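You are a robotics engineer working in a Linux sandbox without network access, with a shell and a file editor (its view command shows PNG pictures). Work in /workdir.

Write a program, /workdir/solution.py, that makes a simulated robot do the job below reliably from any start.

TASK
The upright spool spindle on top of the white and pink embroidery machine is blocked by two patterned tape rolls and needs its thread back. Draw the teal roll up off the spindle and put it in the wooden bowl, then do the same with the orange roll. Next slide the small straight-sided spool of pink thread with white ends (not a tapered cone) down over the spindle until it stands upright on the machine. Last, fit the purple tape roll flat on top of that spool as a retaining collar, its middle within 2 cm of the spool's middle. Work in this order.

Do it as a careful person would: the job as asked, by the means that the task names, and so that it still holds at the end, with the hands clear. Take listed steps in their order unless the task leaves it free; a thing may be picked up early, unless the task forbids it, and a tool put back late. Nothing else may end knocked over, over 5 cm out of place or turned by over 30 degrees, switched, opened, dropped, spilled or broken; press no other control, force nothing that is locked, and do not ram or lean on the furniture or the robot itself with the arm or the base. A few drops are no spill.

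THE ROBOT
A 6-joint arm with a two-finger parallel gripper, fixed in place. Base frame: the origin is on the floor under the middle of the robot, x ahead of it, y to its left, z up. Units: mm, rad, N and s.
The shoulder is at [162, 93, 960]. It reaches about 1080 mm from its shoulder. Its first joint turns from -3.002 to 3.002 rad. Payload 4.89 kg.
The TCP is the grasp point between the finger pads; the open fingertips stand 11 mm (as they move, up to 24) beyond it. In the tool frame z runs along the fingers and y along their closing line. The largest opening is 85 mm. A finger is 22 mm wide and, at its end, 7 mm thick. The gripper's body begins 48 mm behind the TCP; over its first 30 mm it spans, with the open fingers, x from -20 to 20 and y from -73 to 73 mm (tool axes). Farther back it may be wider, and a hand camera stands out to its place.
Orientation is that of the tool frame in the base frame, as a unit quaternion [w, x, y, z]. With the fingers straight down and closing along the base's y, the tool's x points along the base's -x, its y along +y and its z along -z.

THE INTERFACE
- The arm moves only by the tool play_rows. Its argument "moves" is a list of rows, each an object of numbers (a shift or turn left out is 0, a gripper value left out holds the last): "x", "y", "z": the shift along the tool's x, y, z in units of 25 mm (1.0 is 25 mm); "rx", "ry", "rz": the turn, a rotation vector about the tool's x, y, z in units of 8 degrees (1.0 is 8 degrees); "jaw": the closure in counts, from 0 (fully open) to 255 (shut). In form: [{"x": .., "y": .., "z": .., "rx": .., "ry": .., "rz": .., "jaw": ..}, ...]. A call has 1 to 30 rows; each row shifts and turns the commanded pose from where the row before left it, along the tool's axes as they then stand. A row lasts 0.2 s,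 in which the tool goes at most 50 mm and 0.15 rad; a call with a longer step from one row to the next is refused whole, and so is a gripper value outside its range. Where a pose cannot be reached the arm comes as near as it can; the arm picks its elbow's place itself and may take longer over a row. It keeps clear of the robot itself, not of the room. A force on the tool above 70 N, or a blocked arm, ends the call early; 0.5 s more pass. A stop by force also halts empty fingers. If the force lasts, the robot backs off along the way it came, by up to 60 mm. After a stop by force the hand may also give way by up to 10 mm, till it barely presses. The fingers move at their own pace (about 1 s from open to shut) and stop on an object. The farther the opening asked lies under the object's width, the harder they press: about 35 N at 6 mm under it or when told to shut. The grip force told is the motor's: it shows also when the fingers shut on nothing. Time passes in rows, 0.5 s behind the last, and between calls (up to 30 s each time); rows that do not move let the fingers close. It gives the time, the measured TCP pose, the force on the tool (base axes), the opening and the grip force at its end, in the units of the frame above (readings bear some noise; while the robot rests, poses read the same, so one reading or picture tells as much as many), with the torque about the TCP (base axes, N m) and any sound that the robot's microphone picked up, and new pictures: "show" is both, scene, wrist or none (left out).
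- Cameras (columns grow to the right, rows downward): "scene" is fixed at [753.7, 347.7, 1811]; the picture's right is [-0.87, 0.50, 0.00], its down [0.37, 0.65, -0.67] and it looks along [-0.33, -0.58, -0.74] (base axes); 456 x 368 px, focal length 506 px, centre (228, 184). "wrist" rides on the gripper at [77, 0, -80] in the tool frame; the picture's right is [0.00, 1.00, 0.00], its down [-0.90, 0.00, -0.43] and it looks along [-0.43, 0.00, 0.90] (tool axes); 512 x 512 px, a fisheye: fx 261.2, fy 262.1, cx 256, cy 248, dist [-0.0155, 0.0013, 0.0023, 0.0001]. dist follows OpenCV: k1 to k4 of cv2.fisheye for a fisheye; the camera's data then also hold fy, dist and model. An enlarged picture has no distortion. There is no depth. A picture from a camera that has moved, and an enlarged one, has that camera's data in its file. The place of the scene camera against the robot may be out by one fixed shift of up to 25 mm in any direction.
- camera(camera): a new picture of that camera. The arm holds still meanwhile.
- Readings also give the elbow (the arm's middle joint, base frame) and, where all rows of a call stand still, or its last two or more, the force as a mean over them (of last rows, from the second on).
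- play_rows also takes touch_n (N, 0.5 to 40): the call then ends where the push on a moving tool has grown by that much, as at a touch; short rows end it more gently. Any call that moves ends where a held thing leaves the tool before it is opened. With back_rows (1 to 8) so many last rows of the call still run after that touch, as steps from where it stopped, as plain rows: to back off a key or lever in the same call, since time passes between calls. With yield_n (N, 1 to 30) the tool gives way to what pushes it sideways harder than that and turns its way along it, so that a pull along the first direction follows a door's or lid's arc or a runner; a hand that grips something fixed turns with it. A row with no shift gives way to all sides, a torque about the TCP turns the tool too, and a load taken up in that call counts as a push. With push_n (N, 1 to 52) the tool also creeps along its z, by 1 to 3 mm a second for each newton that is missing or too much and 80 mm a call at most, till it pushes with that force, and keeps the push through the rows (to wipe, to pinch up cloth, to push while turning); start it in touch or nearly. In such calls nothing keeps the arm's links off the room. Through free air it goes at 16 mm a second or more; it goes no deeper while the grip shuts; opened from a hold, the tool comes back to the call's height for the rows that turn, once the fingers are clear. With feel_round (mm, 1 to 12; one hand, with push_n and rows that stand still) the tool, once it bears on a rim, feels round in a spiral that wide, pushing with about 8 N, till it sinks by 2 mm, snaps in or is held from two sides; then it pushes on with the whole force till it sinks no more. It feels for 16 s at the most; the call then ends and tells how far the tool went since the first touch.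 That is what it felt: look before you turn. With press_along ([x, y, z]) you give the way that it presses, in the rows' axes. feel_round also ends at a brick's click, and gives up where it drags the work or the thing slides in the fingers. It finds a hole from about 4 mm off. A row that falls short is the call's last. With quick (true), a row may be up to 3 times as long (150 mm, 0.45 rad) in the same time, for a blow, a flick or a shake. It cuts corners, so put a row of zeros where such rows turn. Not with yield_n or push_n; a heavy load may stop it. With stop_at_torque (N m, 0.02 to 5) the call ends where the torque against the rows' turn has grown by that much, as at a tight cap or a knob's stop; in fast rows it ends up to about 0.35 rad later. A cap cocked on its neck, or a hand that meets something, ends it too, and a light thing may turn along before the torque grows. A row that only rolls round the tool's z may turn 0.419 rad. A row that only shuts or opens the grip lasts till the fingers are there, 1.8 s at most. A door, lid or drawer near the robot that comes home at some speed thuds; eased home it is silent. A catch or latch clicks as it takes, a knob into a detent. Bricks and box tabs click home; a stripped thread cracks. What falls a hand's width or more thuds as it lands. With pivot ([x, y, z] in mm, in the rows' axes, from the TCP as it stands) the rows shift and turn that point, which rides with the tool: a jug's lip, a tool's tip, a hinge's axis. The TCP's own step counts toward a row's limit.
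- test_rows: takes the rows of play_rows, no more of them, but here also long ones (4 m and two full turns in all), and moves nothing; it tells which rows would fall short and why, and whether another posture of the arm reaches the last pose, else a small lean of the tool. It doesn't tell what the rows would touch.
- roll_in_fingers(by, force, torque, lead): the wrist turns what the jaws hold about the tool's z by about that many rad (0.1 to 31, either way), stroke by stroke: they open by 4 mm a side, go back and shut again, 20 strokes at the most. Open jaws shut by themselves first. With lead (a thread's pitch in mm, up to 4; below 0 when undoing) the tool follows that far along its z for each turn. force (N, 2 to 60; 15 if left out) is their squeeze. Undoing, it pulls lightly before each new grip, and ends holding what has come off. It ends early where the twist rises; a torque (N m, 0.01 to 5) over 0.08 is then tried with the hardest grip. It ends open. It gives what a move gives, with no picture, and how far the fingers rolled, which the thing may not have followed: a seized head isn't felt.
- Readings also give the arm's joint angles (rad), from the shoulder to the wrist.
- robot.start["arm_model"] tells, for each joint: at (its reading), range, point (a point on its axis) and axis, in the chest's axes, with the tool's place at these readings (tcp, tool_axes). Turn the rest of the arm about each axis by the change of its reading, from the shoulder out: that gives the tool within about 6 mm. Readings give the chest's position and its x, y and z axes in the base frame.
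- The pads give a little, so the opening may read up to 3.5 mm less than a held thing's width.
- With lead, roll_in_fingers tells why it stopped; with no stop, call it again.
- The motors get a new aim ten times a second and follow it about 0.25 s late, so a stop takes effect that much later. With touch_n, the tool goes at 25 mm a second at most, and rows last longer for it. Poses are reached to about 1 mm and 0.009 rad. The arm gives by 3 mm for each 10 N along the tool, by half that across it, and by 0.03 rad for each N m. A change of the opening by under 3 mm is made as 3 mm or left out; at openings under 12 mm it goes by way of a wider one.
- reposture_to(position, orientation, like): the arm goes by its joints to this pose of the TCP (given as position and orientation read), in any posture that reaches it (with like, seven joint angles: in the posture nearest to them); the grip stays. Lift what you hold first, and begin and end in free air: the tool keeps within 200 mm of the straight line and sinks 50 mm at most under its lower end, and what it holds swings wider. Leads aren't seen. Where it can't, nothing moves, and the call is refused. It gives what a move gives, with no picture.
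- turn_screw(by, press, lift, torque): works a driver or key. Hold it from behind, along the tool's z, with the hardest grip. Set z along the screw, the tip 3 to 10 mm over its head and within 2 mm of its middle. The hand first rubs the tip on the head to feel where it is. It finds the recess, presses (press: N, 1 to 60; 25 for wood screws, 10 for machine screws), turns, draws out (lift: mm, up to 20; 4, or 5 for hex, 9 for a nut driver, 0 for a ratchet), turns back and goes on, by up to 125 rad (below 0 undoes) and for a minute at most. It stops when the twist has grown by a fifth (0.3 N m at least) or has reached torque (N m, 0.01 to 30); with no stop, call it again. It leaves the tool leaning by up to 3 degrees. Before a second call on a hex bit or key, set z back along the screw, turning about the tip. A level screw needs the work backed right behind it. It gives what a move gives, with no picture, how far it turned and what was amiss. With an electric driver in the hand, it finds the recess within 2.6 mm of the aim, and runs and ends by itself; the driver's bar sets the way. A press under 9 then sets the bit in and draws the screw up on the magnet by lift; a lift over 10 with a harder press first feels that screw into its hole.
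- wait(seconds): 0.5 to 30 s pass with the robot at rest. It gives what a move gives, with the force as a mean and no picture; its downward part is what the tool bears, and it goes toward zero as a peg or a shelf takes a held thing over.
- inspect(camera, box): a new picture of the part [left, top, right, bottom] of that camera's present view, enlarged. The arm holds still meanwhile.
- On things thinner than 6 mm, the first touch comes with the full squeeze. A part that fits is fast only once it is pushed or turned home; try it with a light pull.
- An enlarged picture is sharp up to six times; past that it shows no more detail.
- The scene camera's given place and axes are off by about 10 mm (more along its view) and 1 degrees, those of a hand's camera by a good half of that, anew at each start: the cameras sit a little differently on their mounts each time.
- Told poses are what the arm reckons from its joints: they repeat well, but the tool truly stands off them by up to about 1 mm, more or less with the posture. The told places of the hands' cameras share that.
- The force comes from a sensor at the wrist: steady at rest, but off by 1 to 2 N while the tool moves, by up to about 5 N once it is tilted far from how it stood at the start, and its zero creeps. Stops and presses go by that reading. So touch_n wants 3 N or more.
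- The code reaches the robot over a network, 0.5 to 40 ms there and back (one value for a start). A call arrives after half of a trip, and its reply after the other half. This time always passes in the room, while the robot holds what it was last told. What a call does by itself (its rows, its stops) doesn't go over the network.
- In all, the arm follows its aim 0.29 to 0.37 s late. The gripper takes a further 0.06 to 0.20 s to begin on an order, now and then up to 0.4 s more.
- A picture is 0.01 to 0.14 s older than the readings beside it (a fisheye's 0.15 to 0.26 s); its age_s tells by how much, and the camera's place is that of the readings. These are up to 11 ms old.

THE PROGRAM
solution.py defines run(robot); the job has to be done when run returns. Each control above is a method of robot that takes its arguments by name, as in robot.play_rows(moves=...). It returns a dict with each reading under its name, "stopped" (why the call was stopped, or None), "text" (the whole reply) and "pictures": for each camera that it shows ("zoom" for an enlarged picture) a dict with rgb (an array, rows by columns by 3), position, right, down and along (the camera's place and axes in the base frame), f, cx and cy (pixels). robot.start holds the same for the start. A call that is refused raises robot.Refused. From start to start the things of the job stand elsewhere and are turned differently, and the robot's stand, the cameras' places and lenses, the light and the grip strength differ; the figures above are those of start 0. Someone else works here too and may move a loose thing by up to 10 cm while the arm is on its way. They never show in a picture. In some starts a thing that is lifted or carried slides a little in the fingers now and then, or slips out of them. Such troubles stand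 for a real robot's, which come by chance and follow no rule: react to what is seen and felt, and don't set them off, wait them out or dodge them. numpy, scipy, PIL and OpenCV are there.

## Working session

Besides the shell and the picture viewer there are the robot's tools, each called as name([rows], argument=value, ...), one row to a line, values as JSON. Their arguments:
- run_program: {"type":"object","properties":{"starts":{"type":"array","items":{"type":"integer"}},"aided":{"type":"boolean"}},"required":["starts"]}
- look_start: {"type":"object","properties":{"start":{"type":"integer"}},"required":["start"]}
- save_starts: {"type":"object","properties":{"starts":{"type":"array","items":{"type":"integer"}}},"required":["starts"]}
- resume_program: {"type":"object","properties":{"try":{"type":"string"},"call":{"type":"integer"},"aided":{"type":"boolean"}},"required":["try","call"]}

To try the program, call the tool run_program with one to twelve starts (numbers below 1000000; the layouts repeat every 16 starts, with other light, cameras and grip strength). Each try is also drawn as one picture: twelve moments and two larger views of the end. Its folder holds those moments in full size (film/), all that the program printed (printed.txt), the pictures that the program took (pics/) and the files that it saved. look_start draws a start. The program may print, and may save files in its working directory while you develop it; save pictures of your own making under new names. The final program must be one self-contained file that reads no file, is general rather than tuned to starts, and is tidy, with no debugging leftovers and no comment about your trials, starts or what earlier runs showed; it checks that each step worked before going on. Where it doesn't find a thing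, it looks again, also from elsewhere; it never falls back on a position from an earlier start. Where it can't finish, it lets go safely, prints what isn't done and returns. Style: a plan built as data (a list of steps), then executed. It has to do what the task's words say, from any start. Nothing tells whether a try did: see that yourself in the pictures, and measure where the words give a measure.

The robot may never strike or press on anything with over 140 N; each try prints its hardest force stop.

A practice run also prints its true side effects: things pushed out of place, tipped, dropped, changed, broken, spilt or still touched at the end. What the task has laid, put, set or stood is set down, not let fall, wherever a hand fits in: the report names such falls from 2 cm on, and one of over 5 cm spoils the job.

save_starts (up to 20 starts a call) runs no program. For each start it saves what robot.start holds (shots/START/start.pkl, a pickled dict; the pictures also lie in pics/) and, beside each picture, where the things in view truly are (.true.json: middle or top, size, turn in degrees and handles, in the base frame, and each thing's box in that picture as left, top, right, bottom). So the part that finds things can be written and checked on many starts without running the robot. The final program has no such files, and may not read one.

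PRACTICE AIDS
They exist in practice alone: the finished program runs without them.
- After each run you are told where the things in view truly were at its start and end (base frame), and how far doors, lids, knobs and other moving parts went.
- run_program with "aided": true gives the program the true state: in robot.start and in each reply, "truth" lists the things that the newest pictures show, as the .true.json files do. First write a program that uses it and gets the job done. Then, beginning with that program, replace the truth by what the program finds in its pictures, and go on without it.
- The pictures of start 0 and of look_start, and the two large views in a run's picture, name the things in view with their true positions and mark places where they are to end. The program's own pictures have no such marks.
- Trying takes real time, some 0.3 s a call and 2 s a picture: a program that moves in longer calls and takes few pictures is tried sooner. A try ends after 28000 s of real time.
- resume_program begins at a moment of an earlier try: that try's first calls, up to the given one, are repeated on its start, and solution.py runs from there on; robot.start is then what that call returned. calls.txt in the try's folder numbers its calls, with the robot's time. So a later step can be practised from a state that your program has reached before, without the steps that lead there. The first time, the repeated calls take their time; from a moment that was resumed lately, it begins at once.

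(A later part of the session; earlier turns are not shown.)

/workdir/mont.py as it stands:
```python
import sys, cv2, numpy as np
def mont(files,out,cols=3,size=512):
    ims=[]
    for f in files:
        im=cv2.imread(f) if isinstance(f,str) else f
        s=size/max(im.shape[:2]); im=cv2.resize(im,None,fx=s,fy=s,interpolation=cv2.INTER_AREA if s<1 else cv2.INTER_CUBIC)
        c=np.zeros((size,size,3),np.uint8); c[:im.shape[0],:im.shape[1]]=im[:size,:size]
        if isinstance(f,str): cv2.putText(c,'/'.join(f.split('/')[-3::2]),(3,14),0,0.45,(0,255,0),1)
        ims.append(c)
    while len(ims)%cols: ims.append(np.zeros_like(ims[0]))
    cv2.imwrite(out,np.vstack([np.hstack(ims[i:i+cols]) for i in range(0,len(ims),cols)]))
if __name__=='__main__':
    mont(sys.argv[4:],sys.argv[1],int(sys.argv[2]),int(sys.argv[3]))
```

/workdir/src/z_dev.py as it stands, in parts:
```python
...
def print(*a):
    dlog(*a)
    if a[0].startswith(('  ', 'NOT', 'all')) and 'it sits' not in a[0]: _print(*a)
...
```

run_program(starts=[204,205,206,207,208,209,210,211,212,213,214,215])

```text
start 204: the program ran to its end; ended at 260 s after 177 calls; force stops 0; side effects: none; picture: runs/024_start204/film.png
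truly, at the start (base frame, mm): washi tape middle [680.0, -10.0, 1177.0], turned 90.0 degrees; bead bowl middle [872.0, -334.0, 906.0], turned 150.0 degrees; washi tape middle [680.0, -10.0, 1162.0], turned 90.0 degrees; embroidery thread spool middle [506.0, -194.0, 903.0], turned 124.0 degrees; embroidery machine spool pin top [680.0, -8.0, 1155.0], turned -90.0 degrees; washi tape middle [471.0, -349.0, 887.0], turned -119.0 degrees; embroidery machine handwheel middle [670.0, -140.0, 1090.0], turned to 0.0 degrees (shut 0.0, open 360.0)
truly, at the end (base frame, mm): washi tape middle [873.0, -338.0, 892.0], turned 45.0 degrees; bead bowl middle [872.0, -334.0, 906.0], turned 150.0 degrees; washi tape middle [872.0, -337.0, 907.0], turned 30.0 degrees; embroidery thread spool middle [680.0, -8.0, 1178.0], turned 174.0 degrees; embroidery machine spool pin top [680.0, -8.0, 1155.0], turned -90.0 degrees; washi tape middle [681.0, -8.0, 1208.0], turned -120.0 degrees; embroidery machine handwheel middle [670.0, -140.0, 1090.0], turned to 0.0 degrees (shut 0.0, open 360.0); embroidery machine sew button middle [606.0, -78.0, 990.0], slid to -0.0 (shut 0.0, open 4.0); embroidery machine power switch middle [415.0, -93.0, 903.0], turned to -25.0 degrees (shut -25.0, open 25.0); embroidery machine foot lever middle [625.0, 170.0, 1057.0], turned to 0.0 degrees (shut 0.0, open 50.0); embroidery machine hoop carriage middle [515.0, 122.0, 938.0], slid to 0.0 (shut -2.0, open 170.0)
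truly, parts that move: embroidery machine handwheel turns from 0 (shut) to 360 (open) degrees: 0 at the start, 0 to 0 on the way, 0 at the end; embroidery machine foot lever turns from 0 (shut) to 50 (open) degrees: 0 at the start, 0 to 0 on the way, 0 at the end; embroidery machine sew button slides from 0 (shut) to 4 (open) mm: -0 at the start, -0 to -0 on the way, -0 at the end; embroidery machine hoop carriage slides from -2 (shut) to 170 (open) mm: 0 at the start, 0 to 0 on the way, 0 at the end; yarn winder swift turns from 0 (shut) to 360 (open) degrees: -0 at the start, -0 to -0 on the way, -0 at the end; yarn winder spindle turns from 0 (shut) to 360 (open) degrees: 0 at the start, 0 to 0 on the way, 0 at the end; embroidery machine power switch turns from -25 (shut) to 25 (open) degrees: -25 at the start, -25 to -25 on the way, -25 at the end; embroidery machine presser foot slides from 0 (shut) to 18 (open) mm: -0 at the start, -0 to -0 on the way, -0 at the end
find the machine
calibrate the hand's camera
find the things on the bench
put the teal roll in the bowl
put the orange roll in the bowl
measure the bare spindle
slide the pink spool onto the spindle
  it sits 0.5 mm off the spindle's axis, tilted by 0.1 degrees
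fit the purple roll on top of the spool
  it sits 0.7 mm off the spindle's axis, tilted by 0.3 degrees
let go and take the hand away
all done

start 205: the program ran to its end; ended at 264 s after 178 calls; force stops 0; side effects: none; picture: runs/024_start205/film.png
truly, at the start (base frame, mm): washi tape middle [730.0, -10.0, 1177.0], turned 90.0 degrees; bead bowl middle [657.0, -320.0, 906.0], turned -168.0 degrees; washi tape middle [730.0, -10.0, 1162.0], turned 90.0 degrees; embroidery thread spool middle [550.0, -267.0, 903.0], turned -8.0 degrees; embroidery machine spool pin top [730.0, -8.0, 1155.0], turned -90.0 degrees; washi tape middle [518.0, -344.0, 887.0], turned 155.0 degrees
truly, at the end (base frame, mm): washi tape middle [655.0, -322.0, 892.0], turned 90.0 degrees; bead bowl middle [657.0, -321.0, 906.0], turned -168.0 degrees; washi tape middle [656.0, -323.0, 907.0], turned 90.0 degrees; embroidery thread spool middle [730.0, -8.0, 1178.0], turned -7.0 degrees; embroidery machine spool pin top [730.0, -8.0, 1155.0], turned -90.0 degrees; washi tape middle [730.0, -7.0, 1208.0], turned 155.0 degrees; embroidery machine handwheel middle [720.0, -140.0, 1090.0], turned to 0.0 degrees (shut 0.0, open 360.0); embroidery machine sew button middle [656.0, -78.0, 990.0], slid to -0.0 (shut 0.0, open 4.0); embroidery machine power switch middle [465.0, -93.0, 903.0], turned to -25.0 degrees (shut -25.0, open 25.0); embroidery machine foot lever middle [675.0, 170.0, 1057.0], turned to 0.0 degrees (shut 0.0, open 50.0); embroidery machine presser foot middle [711.0, 122.0, 995.0], slid to -0.0 (shut 0.0, open 18.0); embroidery machine hoop carriage middle [565.0, 122.0, 938.0], slid to 0.0 (shut -2.0, open 170.0); thread spool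 middle [944.0, -102.0, 1453.0], turned -85.0 degrees
truly, parts that move: embroidery machine handwheel turns from 0 (shut) to 360 (open) degrees: 0 at the start, 0 to 0 on the way, 0 at the end; embroidery machine foot lever turns from 0 (shut) to 50 (open) degrees: 0 at the start, 0 to 0 on the way, 0 at the end; embroidery machine sew button slides from 0 (shut) to 4 (open) mm: -0 at the start, -0 to -0 on the way, -0 at the end; embroidery machine presser foot slides from 0 (shut) to 18 (open) mm: -0 at the start, -0 to -0 on the way, -0 at the end; embroidery machine hoop carriage slides from -2 (shut) to 170 (open) mm: 0 at the start, 0 to 0 on the way, 0 at the end; yarn winder swift turns from 0 (shut) to 360 (open) degrees: -0 at the start, -0 to -0 on the way, -0 at the end; yarn winder spindle turns from 0 (shut) to 360 (open) degrees: 0 at the start, 0 to 0 on the way, 0 at the end; embroidery machine power switch turns from -25 (shut) to 25 (open) degrees: -25 at the start, -25 to -25 on the way, -25 at the end
find the machine
calibrate the hand's camera
find the things on the bench
put the teal roll in the bowl
put the orange roll in the bowl
measure the bare spindle
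slide the pink spool onto the spindle
  it sits 0.6 mm off the spindle's axis, tilted by 0.1 degrees
fit the purple roll on top of the spool
  it sits 1.1 mm off the spindle's axis, tilted by 0.4 degrees
let go and take the hand away
all done

start 206: the program ran to its end; ended at 265 s after 174 calls; force stops 0; side effects: none; picture: runs/024_start206/film.png
truly, at the start (base frame, mm): washi tape middle [680.0, -10.0, 1177.0], turned 90.0 degrees; bead bowl middle [785.0, -392.0, 906.0], turned 110.0 degrees; washi tape middle [680.0, -10.0, 1162.0], turned 90.0 degrees; embroidery thread spool middle [442.0, -274.0, 903.0], turned -170.0 degrees; embroidery machine spool pin top [680.0, -8.0, 1155.0], turned -90.0 degrees; washi tape middle [505.0, -387.0, 887.0], turned -154.0 degrees
truly, at the end (base frame, mm): washi tape middle [791.0, -400.0, 892.0], turned 44.0 degrees; bead bowl middle [785.0, -392.0, 906.0], turned 110.0 degrees; washi tape middle [787.0, -394.0, 907.0], turned 58.0 degrees; embroidery thread spool middle [680.0, -8.0, 1178.0], turned -169.0 degrees; washi tape middle [680.0, -8.0, 1208.0], turned -120.0 degrees; embroidery machine handwheel middle [670.0, -140.0, 1090.0], turned to 0.0 degrees (shut 0.0, open 360.0); embroidery machine sew button middle [606.0, -78.0, 990.0], slid to -0.0 (shut 0.0, open 4.0); embroidery machine power switch middle [415.0, -93.0, 903.0], turned to -25.0 degrees (shut -25.0, open 25.0); embroidery machine foot lever middle [625.0, 170.0, 1057.0], turned to 0.0 degrees (shut 0.0, open 50.0); embroidery machine hoop carriage middle [515.0, 122.0, 938.0], slid to 0.0 (shut -2.0, open 170.0); thread spool middle [894.0, -102.0, 1453.0], turned -85.0 degrees
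truly, parts that move: embroidery machine handwheel turns from 0 (shut) to 360 (open) degrees: 0 at the start, 0 to 0 on the way, 0 at the end; embroidery machine foot lever turns from 0 (shut) to 50 (open) degrees: 0 at the start, 0 to 0 on the way, 0 at the end; embroidery machine sew button slides from 0 (shut) to 4 (open) mm: -0 at the start, -0 to -0 on the way, -0 at the end; embroidery machine hoop carriage slides from -2 (shut) to 170 (open) mm: 0 at the start, 0 to 0 on the way, 0 at the end; yarn winder swift turns from 0 (shut) to 360 (open) degrees: -0 at the start, -0 to -0 on the way, -0 at the end; yarn winder spindle turns from 0 (shut) to 360 (open) degrees: 0 at the start, 0 to 0 on the way, 0 at the end; embroidery machine power switch turns from -25 (shut) to 25 (open) degrees: -25 at the start, -25 to -25 on the way, -25 at the end; embroidery machine presser foot slides from 0 (shut) to 18 (open) mm: -0 at the start, -0 to -0 on the way, -0 at the end
find the machine
calibrate the hand's camera
find the things on the bench
put the teal roll in the bowl
put the orange roll in the bowl
measure the bare spindle
slide the pink spool onto the spindle
  it sits 0.6 mm off the spindle's axis, tilted by 0.1 degrees
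fit the purple roll on top of the spool
  it sits 0.3 mm off the spindle's axis, tilted by 0.5 degrees
let go and take the hand away
all done

start 207: the program ran to its end; ended at 307 s after 190 calls; force stops 0; side effects: none; picture: runs/024_start207/film.png
truly, at the start (base frame, mm): washi tape middle [680.0, 40.0, 1177.0], turned 90.0 degrees; bead bowl middle [905.0, -302.0, 906.0], turned 175.0 degrees; washi tape middle [680.0, 40.0, 1162.0], turned 90.0 degrees; embroidery thread spool middle [462.0, -145.0, 903.0], turned 12.0 degrees; embroidery machine spool pin top [680.0, 42.0, 1155.0], turned -90.0 degrees; washi tape middle [493.0, -375.0, 887.0], turned 87.0 degrees
truly, at the end (base frame, mm): washi tape middle [905.0, -307.0, 892.0], turned 1.0 degrees; bead bowl middle [906.0, -302.0, 906.0], turned 176.0 degrees; washi tape middle [904.0, -309.0, 907.0], turned 180.0 degrees; embroidery thread spool middle [679.0, 42.0, 1178.0], turned 22.0 degrees; embroidery machine spool pin top [680.0, 42.0, 1155.0], turned -90.0 degrees; washi tape middle [679.0, 42.0, 1208.0], turned -179.0 degrees; embroidery machine handwheel middle [670.0, -90.0, 1090.0], turned to 0.0 degrees (shut 0.0, open 360.0); embroidery machine sew button middle [606.0, -28.0, 990.0], slid to -0.0 (shut 0.0, open 4.0); embroidery machine power switch middle [415.0, -43.0, 903.0], turned to -25.0 degrees (shut -25.0, open 25.0); embroidery machine foot lever middle [625.0, 220.0, 1057.0], turned to 0.0 degrees (shut 0.0, open 50.0); embroidery machine hoop carriage middle [515.0, 172.0, 938.0], slid to 0.0 (shut -2.0, open 170.0); thread spool middle [894.0, -52.0, 1453.0], turned -85.0 degrees
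truly, parts that move: embroidery machine handwheel turns from 0 (shut) to 360 (open) degrees: 0 at the start, 0 to 0 on the way, 0 at the end; embroidery machine sew button slides from 0 (shut) to 4 (open) mm: -0 at the start, -0 to -0 on the way, -0 at the end; embroidery machine foot lever turns from 0 (shut) to 50 (open) degrees: 0 at the start, 0 to 0 on the way, 0 at the end; embroidery machine hoop carriage slides from -2 (shut) to 170 (open) mm: 0 at the start, 0 to 0 on the way, 0 at the end; yarn winder swift turns from 0 (shut) to 360 (open) degrees: -0 at the start, -0 to -0 on the way, -0 at the end; yarn winder spindle turns from 0 (shut) to 360 (open) degrees: 0 at the start, 0 to 0 on the way, 0 at the end; embroidery machine power switch turns from -25 (shut) to 25 (open) degrees: -25 at the start, -25 to -25 on the way, -25 at the end; embroidery machine presser foot slides from 0 (shut) to 18 (open) mm: -0 at the start, -0 to -0 on the way, -0 at the end
find the machine
calibrate the hand's camera
find the things on the bench
put the teal roll in the bowl
put the orange roll in the bowl
measure the bare spindle
slide the pink spool onto the spindle
  it sits 1.4 mm off the spindle's axis, tilted by 0.1 degrees
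fit the purple roll on top of the spool
  it sits 1.6 mm off the spindle's axis, tilted by 0.3 degrees
let go and take the hand away
all done

start 208: the program ran to its end; ended at 290 s after 180 calls; force stops 0; side effects: none; picture: runs/024_start208/film.png
truly, at the start (base frame, mm): washi tape middle [630.0, -10.0, 1177.0], turned 90.0 degrees; bead bowl middle [619.0, -410.0, 906.0], turned -71.0 degrees; washi tape middle [630.0, -10.0, 1162.0], turned 90.0 degrees; embroidery thread spool middle [398.0, -276.0, 903.0], turned 3.0 degrees; embroidery machine spool pin top [630.0, -8.0, 1155.0], turned -90.0 degrees; washi tape middle [436.0, -351.0, 887.0], turned 118.0 degrees; embroidery machine foot lever middle [575.0, 170.0, 1057.0], turned to 0.0 degrees (shut 0.0, open 50.0)
truly, at the end (base frame, mm): washi tape middle [621.0, -412.0, 892.0], turned 45.0 degrees; bead bowl middle [619.0, -410.0, 906.0], turned -71.0 degrees; washi tape middle [621.0, -413.0, 907.0], turned 45.0 degrees; embroidery thread spool middle [630.0, -8.0, 1178.0], turned 3.0 degrees; washi tape middle [630.0, -7.0, 1208.0], turned 120.0 degrees; embroidery machine handwheel middle [620.0, -140.0, 1090.0], turned to 0.0 degrees (shut 0.0, open 360.0); embroidery machine sew button middle [556.0, -78.0, 990.0], slid to -0.0 (shut 0.0, open 4.0); embroidery machine power switch middle [365.0, -93.0, 903.0], turned to -25.0 degrees (shut -25.0, open 25.0); embroidery machine foot lever middle [575.0, 170.0, 1057.0], turned to 0.0 degrees (shut 0.0, open 50.0); embroidery machine presser foot middle [611.0, 122.0, 995.0], slid to -0.0 (shut 0.0, open 18.0); embroidery machine hoop carriage middle [465.0, 122.0, 938.0], slid to 0.0 (shut -2.0, open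 170.0); thread spool middle [844.0, -102.0, 1453.0], turned -85.0 degrees
truly, parts that move: embroidery machine foot lever turns from 0 (shut) to 50 (open) degrees: 0 at the start, 0 to 0 on the way, 0 at the end; embroidery machine handwheel turns from 0 (shut) to 360 (open) degrees: 0 at the start, 0 to 0 on the way, 0 at the end; embroidery machine sew button slides from 0 (shut) to 4 (open) mm: -0 at the start, -0 to -0 on the way, -0 at the end; embroidery machine hoop carriage slides from -2 (shut) to 170 (open) mm: 0 at the start, 0 to 0 on the way, 0 at the end; yarn winder swift turns from 0 (shut) to 360 (open) degrees: -0 at the start, -0 to -0 on the way, -0 at the end; yarn winder spindle turns from 0 (shut) to 360 (open) degrees: 0 at the start, 0 to 0 on the way, 0 at the end; embroidery machine power switch turns from -25 (shut) to 25 (open) degrees: -25 at the start, -25 to -25 on the way, -25 at the end; embroidery machine needle bar slides from -1 (shut) to 21 (open) mm: -0 at the start, -0 to -0 on the way, -0 at the end
find the machine
calibrate the hand's camera
find the things on the bench
put the teal roll in the bowl
put the orange roll in the bowl
measure the bare spindle
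slide the pink spool onto the spindle
  it sits 0.1 mm off the spindle's axis, tilted by 0.2 degrees
fit the purple roll on top of the spool
  it sits 0.7 mm off the spindle's axis, tilted by 0.3 degrees
let go and take the hand away
all done

start 209: the program ran to its end; ended at 274 s after 178 calls; force stops 0; side effects: none; picture: runs/024_start209/film.png
truly, at the start (base frame, mm): washi tape middle [730.0, -10.0, 1177.0], turned 90.0 degrees; bead bowl middle [726.0, -325.0, 906.0], turned 169.0 degrees; washi tape middle [730.0, -10.0, 1162.0], turned 90.0 degrees; embroidery thread spool middle [463.0, -270.0, 903.0], turned 52.0 degrees; embroidery machine spool pin top [730.0, -8.0, 1155.0], turned -90.0 degrees; washi tape middle [510.0, -396.0, 887.0], turned -149.0 degrees
truly, at the end (base frame, mm): washi tape middle [727.0, -327.0, 892.0], turned 90.0 degrees; bead bowl middle [726.0, -326.0, 906.0], turned 169.0 degrees; washi tape middle [725.0, -326.0, 907.0], turned 90.0 degrees; embroidery thread spool middle [731.0, -8.0, 1178.0], turned 92.0 degrees; embroidery machine spool pin top [730.0, -8.0, 1155.0], turned -90.0 degrees; washi tape middle [731.0, -8.0, 1208.0], turned -120.0 degrees; embroidery machine handwheel middle [720.0, -140.0, 1090.0], turned to 0.0 degrees (shut 0.0, open 360.0); embroidery machine sew button middle [656.0, -78.0, 990.0], slid to -0.0 (shut 0.0, open 4.0); embroidery machine power switch middle [465.0, -93.0, 903.0], turned to -25.0 degrees (shut -25.0, open 25.0); embroidery machine foot lever middle [675.0, 170.0, 1057.0], turned to 0.0 degrees (shut 0.0, open 50.0); embroidery machine hoop carriage middle [565.0, 122.0, 938.0], slid to 0.0 (shut -2.0, open 170.0)
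truly, parts that move: embroidery machine handwheel turns from 0 (shut) to 360 (open) degrees: 0 at the start, 0 to 0 on the way, 0 at the end; embroidery machine foot lever turns from 0 (shut) to 50 (open) degrees: 0 at the start, 0 to 0 on the way, 0 at the end; embroidery machine sew button slides from 0 (shut) to 4 (open) mm: -0 at the start, -0 to -0 on the way, -0 at the end; embroidery machine hoop carriage slides from -2 (shut) to 170 (open) mm: 0 at the start, 0 to 0 on the way, 0 at the end; yarn winder swift turns from 0 (shut) to 360 (open) degrees: -0 at the start, -0 to -0 on the way, -0 at the end; yarn winder spindle turns from 0 (shut) to 360 (open) degrees: 0 at the start, 0 to 0 on the way, 0 at the end; embroidery machine power switch turns from -25 (shut) to 25 (open) degrees: -25 at the start, -25 to -25 on the way, -25 at the end; embroidery machine presser foot slides from 0 (shut) to 18 (open) mm: -0 at the start, -0 to -0 on the way, -0 at the end
find the machine
calibrate the hand's camera
find the things on the bench
put the teal roll in the bowl
put the orange roll in the bowl
measure the bare spindle
slide the pink spool onto the spindle
  it sits 0.5 mm off the spindle's axis, tilted by 0.1 degrees
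fit the purple roll on top of the spool
  it sits 0.4 mm off the spindle's axis, tilted by 0.5 degrees
let go and take the hand away
all done

start 210: the program ran to its end; ended at 263 s after 176 calls; force stops 0; side effects: none; picture: runs/024_start210/film.png
truly, at the start (base frame, mm): washi tape middle [630.0, 40.0, 1177.0], turned 90.0 degrees; bead bowl middle [511.0, -157.0, 906.0], turned 138.0 degrees; washi tape middle [630.0, 40.0, 1162.0], turned 90.0 degrees; embroidery thread spool middle [379.0, -159.0, 903.0], turned 84.0 degrees; embroidery machine spool pin top [630.0, 42.0, 1155.0], turned -90.0 degrees; washi tape middle [456.0, -301.0, 887.0], turned -132.0 degrees; embroidery machine handwheel middle [620.0, -90.0, 1090.0], turned to 0.0 degrees (shut 0.0, open 360.0)
truly, at the end (base frame, mm): washi tape middle [512.0, -158.0, 892.0], turned 106.0 degrees; bead bowl middle [511.0, -157.0, 906.0], turned 138.0 degrees; washi tape middle [511.0, -158.0, 907.0], turned 105.0 degrees; embroidery thread spool middle [630.0, 42.0, 1178.0], turned 84.0 degrees; embroidery machine spool pin top [630.0, 42.0, 1155.0], turned -90.0 degrees; washi tape middle [630.0, 42.0, 1208.0], turned -130.0 degrees; embroidery machine handwheel middle [620.0, -90.0, 1090.0], turned to 0.0 degrees (shut 0.0, open 360.0); embroidery machine sew button middle [556.0, -28.0, 990.0], slid to -0.0 (shut 0.0, open 4.0); embroidery machine power switch middle [365.0, -43.0, 903.0], turned to -25.0 degrees (shut -25.0, open 25.0); embroidery machine foot lever middle [575.0, 220.0, 1057.0], turned to 0.0 degrees (shut 0.0, open 50.0); embroidery machine hoop carriage middle [465.0, 172.0, 938.0], slid to 0.0 (shut -2.0, open 170.0); thread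 spool middle [844.0, -52.0, 1453.0], turned -85.0 degrees
truly, parts that move: embroidery machine handwheel turns from 0 (shut) to 360 (open) degrees: 0 at the start, 0 to 0 on the way, 0 at the end; embroidery machine sew button slides from 0 (shut) to 4 (open) mm: -0 at the start, -0 to -0 on the way, -0 at the end; embroidery machine foot lever turns from 0 (shut) to 50 (open) degrees: 0 at the start, 0 to 0 on the way, 0 at the end; embroidery machine hoop carriage slides from -2 (shut) to 170 (open) mm: 0 at the start, 0 to 0 on the way, 0 at the end; yarn winder swift turns from 0 (shut) to 360 (open) degrees: -0 at the start, -0 to -0 on the way, -0 at the end; yarn winder spindle turns from 0 (shut) to 360 (open) degrees: 0 at the start, 0 to 0 on the way, 0 at the end; embroidery machine power switch turns from -25 (shut) to 25 (open) degrees: -25 at the start, -25 to -25 on the way, -25 at the end; embroidery machine presser foot slides from 0 (shut) to 18 (open) mm: -0 at the start, -0 to -0 on the way, -0 at the end
find the machine
calibrate the hand's camera
find the things on the bench
put the teal roll in the bowl
put the orange roll in the bowl
measure the bare spindle
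slide the pink spool onto the spindle
  it sits 0.6 mm off the spindle's axis, tilted by 0.2 degrees
fit the purple roll on top of the spool
  it sits 0.1 mm off the spindle's axis, tilted by 0.3 degrees
let go and take the hand away
all done

start 211: the program ran to its end; ended at 296 s after 194 calls; force stops 0; side effects: none; picture: runs/024_start211/film.png
truly, at the start (base frame, mm): washi tape middle [630.0, 90.0, 1177.0], turned 90.0 degrees; bead bowl middle [755.0, -317.0, 906.0], turned -94.0 degrees; washi tape middle [630.0, 90.0, 1162.0], turned 90.0 degrees; embroidery thread spool middle [387.0, -192.0, 903.0], turned 73.0 degrees; embroidery machine spool pin top [630.0, 92.0, 1155.0], turned -90.0 degrees; washi tape middle [389.0, -291.0, 887.0], turned -22.0 degrees; embroidery machine handwheel middle [620.0, -40.0, 1090.0], turned to 0.0 degrees (shut 0.0, open 360.0)
truly, at the end (base frame, mm): washi tape middle [758.0, -327.0, 892.0], turned 49.0 degrees; bead bowl middle [757.0, -317.0, 906.0], turned -92.0 degrees; washi tape middle [755.0, -321.0, 907.0], turned 27.0 degrees; embroidery thread spool middle [629.0, 93.0, 1178.0], turned 67.0 degrees; washi tape middle [630.0, 93.0, 1208.0], turned 0.0 degrees; embroidery machine handwheel middle [620.0, -40.0, 1090.0], turned to 0.0 degrees (shut 0.0, open 360.0); embroidery machine sew button middle [556.0, 22.0, 990.0], slid to -0.0 (shut 0.0, open 4.0); embroidery machine power switch middle [365.0, 7.0, 903.0], turned to -25.0 degrees (shut -25.0, open 25.0); embroidery machine foot lever middle [575.0, 270.0, 1057.0], turned to 0.0 degrees (shut 0.0, open 50.0); embroidery machine hoop carriage middle [465.0, 222.0, 938.0], slid to 0.0 (shut -2.0, open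 170.0)
truly, parts that move: embroidery machine handwheel turns from 0 (shut) to 360 (open) degrees: 0 at the start, 0 to 0 on the way, 0 at the end; embroidery machine sew button slides from 0 (shut) to 4 (open) mm: -0 at the start, -0 to -0 on the way, -0 at the end; embroidery machine foot lever turns from 0 (shut) to 50 (open) degrees: 0 at the start, 0 to 0 on the way, 0 at the end; embroidery machine hoop carriage slides from -2 (shut) to 170 (open) mm: 0 at the start, 0 to 0 on the way, 0 at the end; embroidery machine power switch turns from -25 (shut) to 25 (open) degrees: -25 at the start, -25 to -25 on the way, -25 at the end; yarn winder swift turns from 0 (shut) to 360 (open) degrees: -0 at the start, -0 to -0 on the way, -0 at the end; yarn winder spindle turns from 0 (shut) to 360 (open) degrees: 0 at the start, 0 to 0 on the way, 0 at the end; embroidery machine presser foot slides from 0 (shut) to 18 (open) mm: -0 at the start, -0 to -0 on the way, -0 at the end
find the machine
calibrate the hand's camera
find the things on the bench
put the teal roll in the bowl
put the orange roll in the bowl
measure the bare spindle
slide the pink spool onto the spindle
  the pink spool is not between the fingers
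  it sits 0.8 mm off the spindle's axis, tilted by 0.1 degrees
fit the purple roll on top of the spool
  it sits 1.1 mm off the spindle's axis, tilted by 0.5 degrees
let go and take the hand away
all done

start 212: the program ran to its end; ended at 300 s after 195 calls; force stops 0; side effects: none; picture: runs/024_start212/film.png
truly, at the start (base frame, mm): washi tape middle [730.0, 90.0, 1177.0], turned 90.0 degrees; bead bowl middle [648.0, -92.0, 906.0], turned 173.0 degrees; washi tape middle [730.0, 90.0, 1162.0], turned 90.0 degrees; embroidery thread spool middle [509.0, -121.0, 903.0], turned -128.0 degrees; embroidery machine spool pin top [730.0, 92.0, 1155.0], turned -90.0 degrees; washi tape middle [470.0, -310.0, 887.0], turned -126.0 degrees
truly, at the end (base frame, mm): washi tape middle [648.0, -92.0, 892.0], turned 135.0 degrees; bead bowl middle [648.0, -92.0, 906.0], turned 173.0 degrees; washi tape middle [648.0, -93.0, 907.0], turned 120.0 degrees; embroidery thread spool middle [730.0, 93.0, 1178.0], turned 140.0 degrees; washi tape middle [730.0, 93.0, 1208.0], turned -120.0 degrees; embroidery machine handwheel middle [720.0, -40.0, 1090.0], turned to 0.0 degrees (shut 0.0, open 360.0); embroidery machine sew button middle [656.0, 22.0, 990.0], slid to -0.0 (shut 0.0, open 4.0); embroidery machine power switch middle [465.0, 7.0, 903.0], turned to -25.0 degrees (shut -25.0, open 25.0); embroidery machine foot lever middle [675.0, 270.0, 1057.0], turned to 0.0 degrees (shut 0.0, open 50.0); embroidery machine hoop carriage middle [565.0, 222.0, 938.0], slid to 0.0 (shut -2.0, open 170.0)
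truly, parts that move: embroidery machine handwheel turns from 0 (shut) to 360 (open) degrees: 0 at the start, 0 to 0 on the way, 0 at the end; embroidery machine foot lever turns from 0 (shut) to 50 (open) degrees: 0 at the start, 0 to 0 on the way, 0 at the end; embroidery machine sew button slides from 0 (shut) to 4 (open) mm: -0 at the start, -0 to -0 on the way, -0 at the end; embroidery machine hoop carriage slides from -2 (shut) to 170 (open) mm: 0 at the start, 0 to 0 on the way, 0 at the end; embroidery machine power switch turns from -25 (shut) to 25 (open) degrees: -25 at the start, -25 to -25 on the way, -25 at the end; yarn winder swift turns from 0 (shut) to 360 (open) degrees: -0 at the start, -0 to -0 on the way, -0 at the end; yarn winder spindle turns from 0 (shut) to 360 (open) degrees: 0 at the start, 0 to 0 on the way, 0 at the end; embroidery machine presser foot slides from 0 (shut) to 18 (open) mm: -0 at the start, -0 to -0 on the way, -0 at the end
find the machine
calibrate the hand's camera
find the things on the bench
put the teal roll in the bowl
put the orange roll in the bowl
measure the bare spindle
slide the pink spool onto the spindle
  the pink spool is not between the fingers
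  it sits 0.9 mm off the spindle's axis, tilted by 0.2 degrees
fit the purple roll on top of the spool
  it sits 1.6 mm off the spindle's axis, tilted by 0.5 degrees
let go and take the hand away
all done

start 213: the program ran to its end; ended at 264 s after 173 calls; force stops 0; side effects: none; picture: runs/024_start213/film.png
truly, at the start (base frame, mm): washi tape middle [630.0, -10.0, 1177.0], turned 90.0 degrees; bead bowl middle [586.0, -401.0, 906.0], turned 39.0 degrees; washi tape middle [630.0, -10.0, 1162.0], turned 90.0 degrees; embroidery thread spool middle [444.0, -196.0, 903.0], turned -27.0 degrees; embroidery machine spool pin top [630.0, -8.0, 1155.0], turned -90.0 degrees; washi tape middle [404.0, -374.0, 887.0], turned -45.0 degrees; embroidery machine foot lever middle [575.0, 170.0, 1057.0], turned to 0.0 degrees (shut 0.0, open 50.0); embroidery machine handwheel middle [620.0, -140.0, 1090.0], turned to 0.0 degrees (shut 0.0, open 360.0); embroidery machine sew button middle [556.0, -78.0, 990.0], slid to -0.0 (shut 0.0, open 4.0)
truly, at the end (base frame, mm): washi tape middle [586.0, -403.0, 892.0], turned 44.0 degrees; bead bowl middle [586.0, -401.0, 906.0], turned 39.0 degrees; washi tape middle [586.0, -401.0, 907.0], turned 15.0 degrees; embroidery thread spool middle [630.0, -8.0, 1178.0], turned 22.0 degrees; embroidery machine spool pin top [630.0, -8.0, 1155.0], turned -90.0 degrees; washi tape middle [630.0, -8.0, 1208.0], turned -47.0 degrees; embroidery machine handwheel middle [620.0, -140.0, 1090.0], turned to 0.0 degrees (shut 0.0, open 360.0); embroidery machine sew button middle [556.0, -78.0, 990.0], slid to -0.0 (shut 0.0, open 4.0); embroidery machine power switch middle [365.0, -93.0, 903.0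], turned to -25.0 degrees (shut -25.0, open 25.0); embroidery machine foot lever middle [575.0, 170.0, 1057.0], turned to 0.0 degrees (shut 0.0, open 50.0); embroidery machine presser foot middle [611.0, 122.0, 995.0], slid to -0.0 (shut 0.0, open 18.0); embroidery machine hoop carriage middle [465.0, 122.0, 938.0], slid to 0.0 (shut -2.0, open 170.0); thread spool middle [844.0, -102.0, 1453.0], turned -85.0 degrees
truly, parts that move: embroidery machine foot lever turns from 0 (shut) to 50 (open) degrees: 0 at the start, 0 to 0 on the way, 0 at the end; embroidery machine handwheel turns from 0 (shut) to 360 (open) degrees: 0 at the start, 0 to 0 on the way, 0 at the end; embroidery machine sew button slides from 0 (shut) to 4 (open) mm: -0 at the start, -0 to -0 on the way, -0 at the end; embroidery machine hoop carriage slides from -2 (shut) to 170 (open) mm: 0 at the start, 0 to 0 on the way, 0 at the end; yarn winder swift turns from 0 (shut) to 360 (open) degrees: -0 at the start, -0 to -0 on the way, -0 at the end; yarn winder spindle turns from 0 (shut) to 360 (open) degrees: 0 at the start, 0 to 0 on the way, 0 at the end; embroidery machine power switch turns from -25 (shut) to 25 (open) degrees: -25 at the start, -25 to -25 on the way, -25 at the end; embroidery machine needle bar slides from -1 (shut) to 21 (open) mm: -0 at the start, -0 to -0 on the way, -0 at the end
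find the machine
calibrate the hand's camera
find the things on the bench
put the teal roll in the bowl
put the orange roll in the bowl
measure the bare spindle
slide the pink spool onto the spindle
  it sits 0.4 mm off the spindle's axis, tilted by 0.1 degrees
fit the purple roll on top of the spool
  it sits 0.5 mm off the spindle's axis, tilted by 0.3 degrees
let go and take the hand away
all done

start 214: the program ran to its end; ended at 267 s after 173 calls; force stops 0; side effects: none; picture: runs/024_start214/film.png
truly, at the start (base frame, mm): washi tape middle [630.0, 90.0, 1177.0], turned 90.0 degrees; bead bowl middle [778.0, -240.0, 906.0], turned 10.0 degrees; washi tape middle [630.0, 90.0, 1162.0], turned 90.0 degrees; embroidery thread spool middle [422.0, -115.0, 903.0], turned 111.0 degrees; embroidery machine spool pin top [630.0, 92.0, 1155.0], turned -90.0 degrees; washi tape middle [412.0, -240.0, 887.0], turned 41.0 degrees; embroidery machine handwheel middle [620.0, -40.0, 1090.0], turned to 0.0 degrees (shut 0.0, open 360.0)
truly, at the end (base frame, mm): washi tape middle [779.0, -243.0, 892.0], turned 45.0 degrees; bead bowl middle [778.0, -240.0, 906.0], turned 10.0 degrees; washi tape middle [777.0, -243.0, 907.0], turned 30.0 degrees; embroidery thread spool middle [630.0, 92.0, 1178.0], turned 112.0 degrees; washi tape middle [630.0, 92.0, 1208.0], turned 60.0 degrees; embroidery machine handwheel middle [620.0, -40.0, 1090.0], turned to 0.0 degrees (shut 0.0, open 360.0); embroidery machine sew button middle [556.0, 22.0, 990.0], slid to -0.0 (shut 0.0, open 4.0); embroidery machine power switch middle [365.0, 7.0, 903.0], turned to -25.0 degrees (shut -25.0, open 25.0); embroidery machine foot lever middle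 [574.0, 270.0, 1057.0], turned to 0.0 degrees (shut 0.0, open 50.0); embroidery machine hoop carriage middle [465.0, 222.0, 938.0], slid to 0.0 (shut -2.0, open 170.0); thread spool middle [844.0, -2.0, 1453.0], turned -85.0 degrees
truly, parts that move: embroidery machine handwheel turns from 0 (shut) to 360 (open) degrees: 0 at the start, 0 to 0 on the way, 0 at the end; embroidery machine sew button slides from 0 (shut) to 4 (open) mm: -0 at the start, -0 to -0 on the way, -0 at the end; embroidery machine foot lever turns from 0 (shut) to 50 (open) degrees: 0 at the start, 0 to 0 on the way, 0 at the end; embroidery machine hoop carriage slides from -2 (shut) to 170 (open) mm: 0 at the start, 0 to 0 on the way, 0 at the end; yarn winder swift turns from 0 (shut) to 360 (open) degrees: -0 at the start, -0 to -0 on the way, -0 at the end; yarn winder spindle turns from 0 (shut) to 360 (open) degrees: 0 at the start, 0 to 0 on the way, 0 at the end; embroidery machine power switch turns from -25 (shut) to 25 (open) degrees: -25 at the start, -25 to -25 on the way, -25 at the end; embroidery machine presser foot slides from 0 (shut) to 18 (open) mm: -0 at the start, -0 to -0 on the way, -0 at the end
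find the machine
calibrate the hand's camera
find the things on the bench
put the teal roll in the bowl
put the orange roll in the bowl
measure the bare spindle
slide the pink spool onto the spindle
  it sits 0.4 mm off the spindle's axis, tilted by 0.1 degrees
fit the purple roll on top of the spool
  it sits 0.5 mm off the spindle's axis, tilted by 0.3 degrees
let go and take the hand away
all done

start 215: the program ran to its end; ended at 270 s after 177 calls; force stops 0; side effects: none; picture: runs/024_start215/film.png
truly, at the start (base frame, mm): washi tape middle [630.0, 40.0, 1177.0], turned 90.0 degrees; bead bowl middle [598.0, -220.0, 906.0], turned 21.0 degrees; washi tape middle [630.0, 40.0, 1162.0], turned 90.0 degrees; embroidery thread spool middle [448.0, -232.0, 903.0], turned -134.0 degrees; embroidery machine spool pin top [630.0, 42.0, 1155.0], turned -90.0 degrees; washi tape middle [456.0, -318.0, 887.0], turned -137.0 degrees
truly, at the end (base frame, mm): washi tape middle [598.0, -221.0, 892.0], turned 90.0 degrees; bead bowl middle [598.0, -220.0, 906.0], turned 21.0 degrees; washi tape middle [599.0, -222.0, 907.0], turned 90.0 degrees; embroidery thread spool middle [629.0, 42.0, 1178.0], turned -128.0 degrees; embroidery machine spool pin top [630.0, 42.0, 1155.0], turned -90.0 degrees; washi tape middle [629.0, 42.0, 1208.0], turned -120.0 degrees; embroidery machine handwheel middle [620.0, -90.0, 1090.0], turned to 0.0 degrees (shut 0.0, open 360.0); embroidery machine sew button middle [556.0, -28.0, 990.0], slid to -0.0 (shut 0.0, open 4.0); embroidery machine power switch middle [365.0, -43.0, 903.0], turned to -25.0 degrees (shut -25.0, open 25.0); embroidery machine foot lever middle [575.0, 220.0, 1057.0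], turned to 0.0 degrees (shut 0.0, open 50.0); embroidery machine presser foot middle [611.0, 172.0, 995.0], slid to -0.0 (shut 0.0, open 18.0); embroidery machine hoop carriage middle [465.0, 172.0, 938.0], slid to 0.0 (shut -2.0, open 170.0); thread spool middle [844.0, -52.0, 1453.0], turned -85.0 degrees
truly, parts that move: embroidery machine handwheel turns from 0 (shut) to 360 (open) degrees: 0 at the start, 0 to 0 on the way, 0 at the end; embroidery machine foot lever turns from 0 (shut) to 50 (open) degrees: 0 at the start, 0 to 0 on the way, 0 at the end; embroidery machine sew button slides from 0 (shut) to 4 (open) mm: -0 at the start, -0 to -0 on the way, -0 at the end; embroidery machine hoop carriage slides from -2 (shut) to 170 (open) mm: 0 at the start, 0 to 0 on the way, 0 at the end; yarn winder swift turns from 0 (shut) to 360 (open) degrees: -0 at the start, -0 to -0 on the way, -0 at the end; yarn winder spindle turns from 0 (shut) to 360 (open) degrees: 0 at the start, 0 to 0 on the way, 0 at the end; embroidery machine power switch turns from -25 (shut) to 25 (open) degrees: -25 at the start, -25 to -25 on the way, -25 at the end; embroidery machine needle bar slides from -1 (shut) to 21 (open) mm: -0 at the start, -0 to -0 on the way, -0 at the end
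find the machine
calibrate the hand's camera
find the things on the bench
put the teal roll in the bowl
put the orange roll in the bowl
measure the bare spindle
slide the pink spool onto the spindle
  it sits 1.1 mm off the spindle's axis, tilted by 0.0 degrees
fit the purple roll on top of the spool
  it sits 1.5 mm off the spindle's axis, tilted by 0.3 degrees
let go and take the hand away
all done
```

```bash
cd /workdir && python - <<'EOF'
import glob, os
from mont import mont
def pics(d): return sorted(glob.glob(d+'/pics/*.png'), key=lambda f:int(os.path.basename(f).split('_')[0]))
mont([pics(d)[-1] for d in sorted(glob.glob('runs/024_start*'))],'ends.png',6,230)
sel=[]
for s in (211,212):
    P=pics(f'runs/024_start{s}'); W=[i for i,f in enumerate(P) if f.endswith('wrist.png')]
    i=W[11]; print([os.path.basename(f) for f in P[i:i+6]]); sel+=P[i:i+5]
mont(sel,'retry.png',5,280)
EOF
cmp solution.py final_v5.py && echo same
```

```text
['143_wrist.png', '145_zoom.png', '150_zoom.png', '154_wrist.png', '156_zoom.png', '158_zoom.png']
['140_wrist.png', '143_zoom.png', '147_zoom.png', '153_wrist.png', '155_zoom.png', '157_zoom.png']
same
```

View /workdir/ends.png

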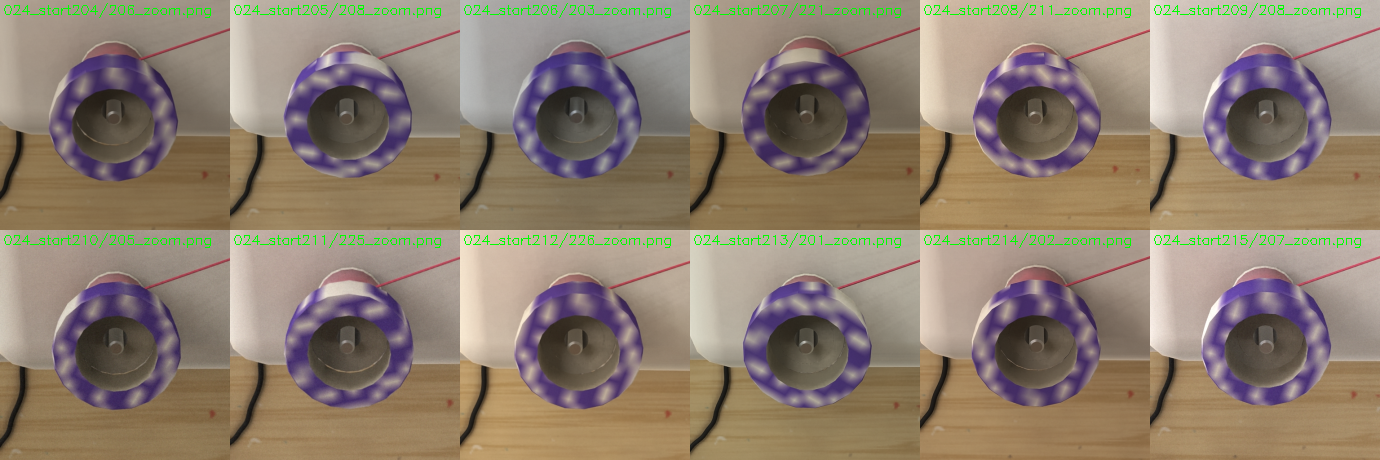

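View /workdir/retry.png

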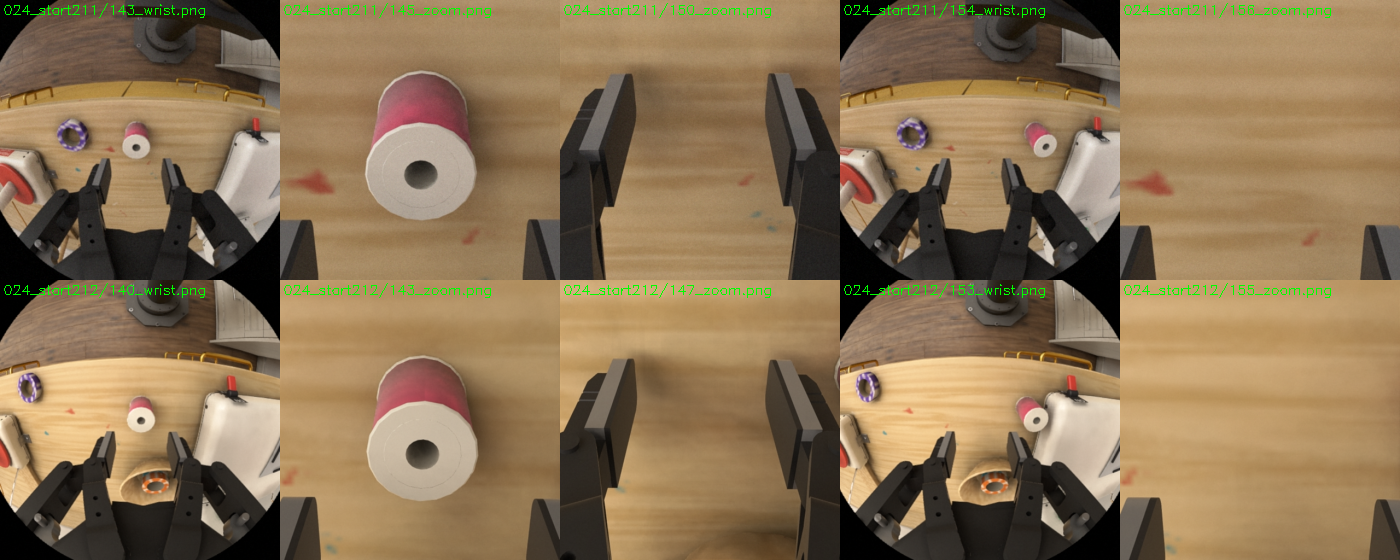

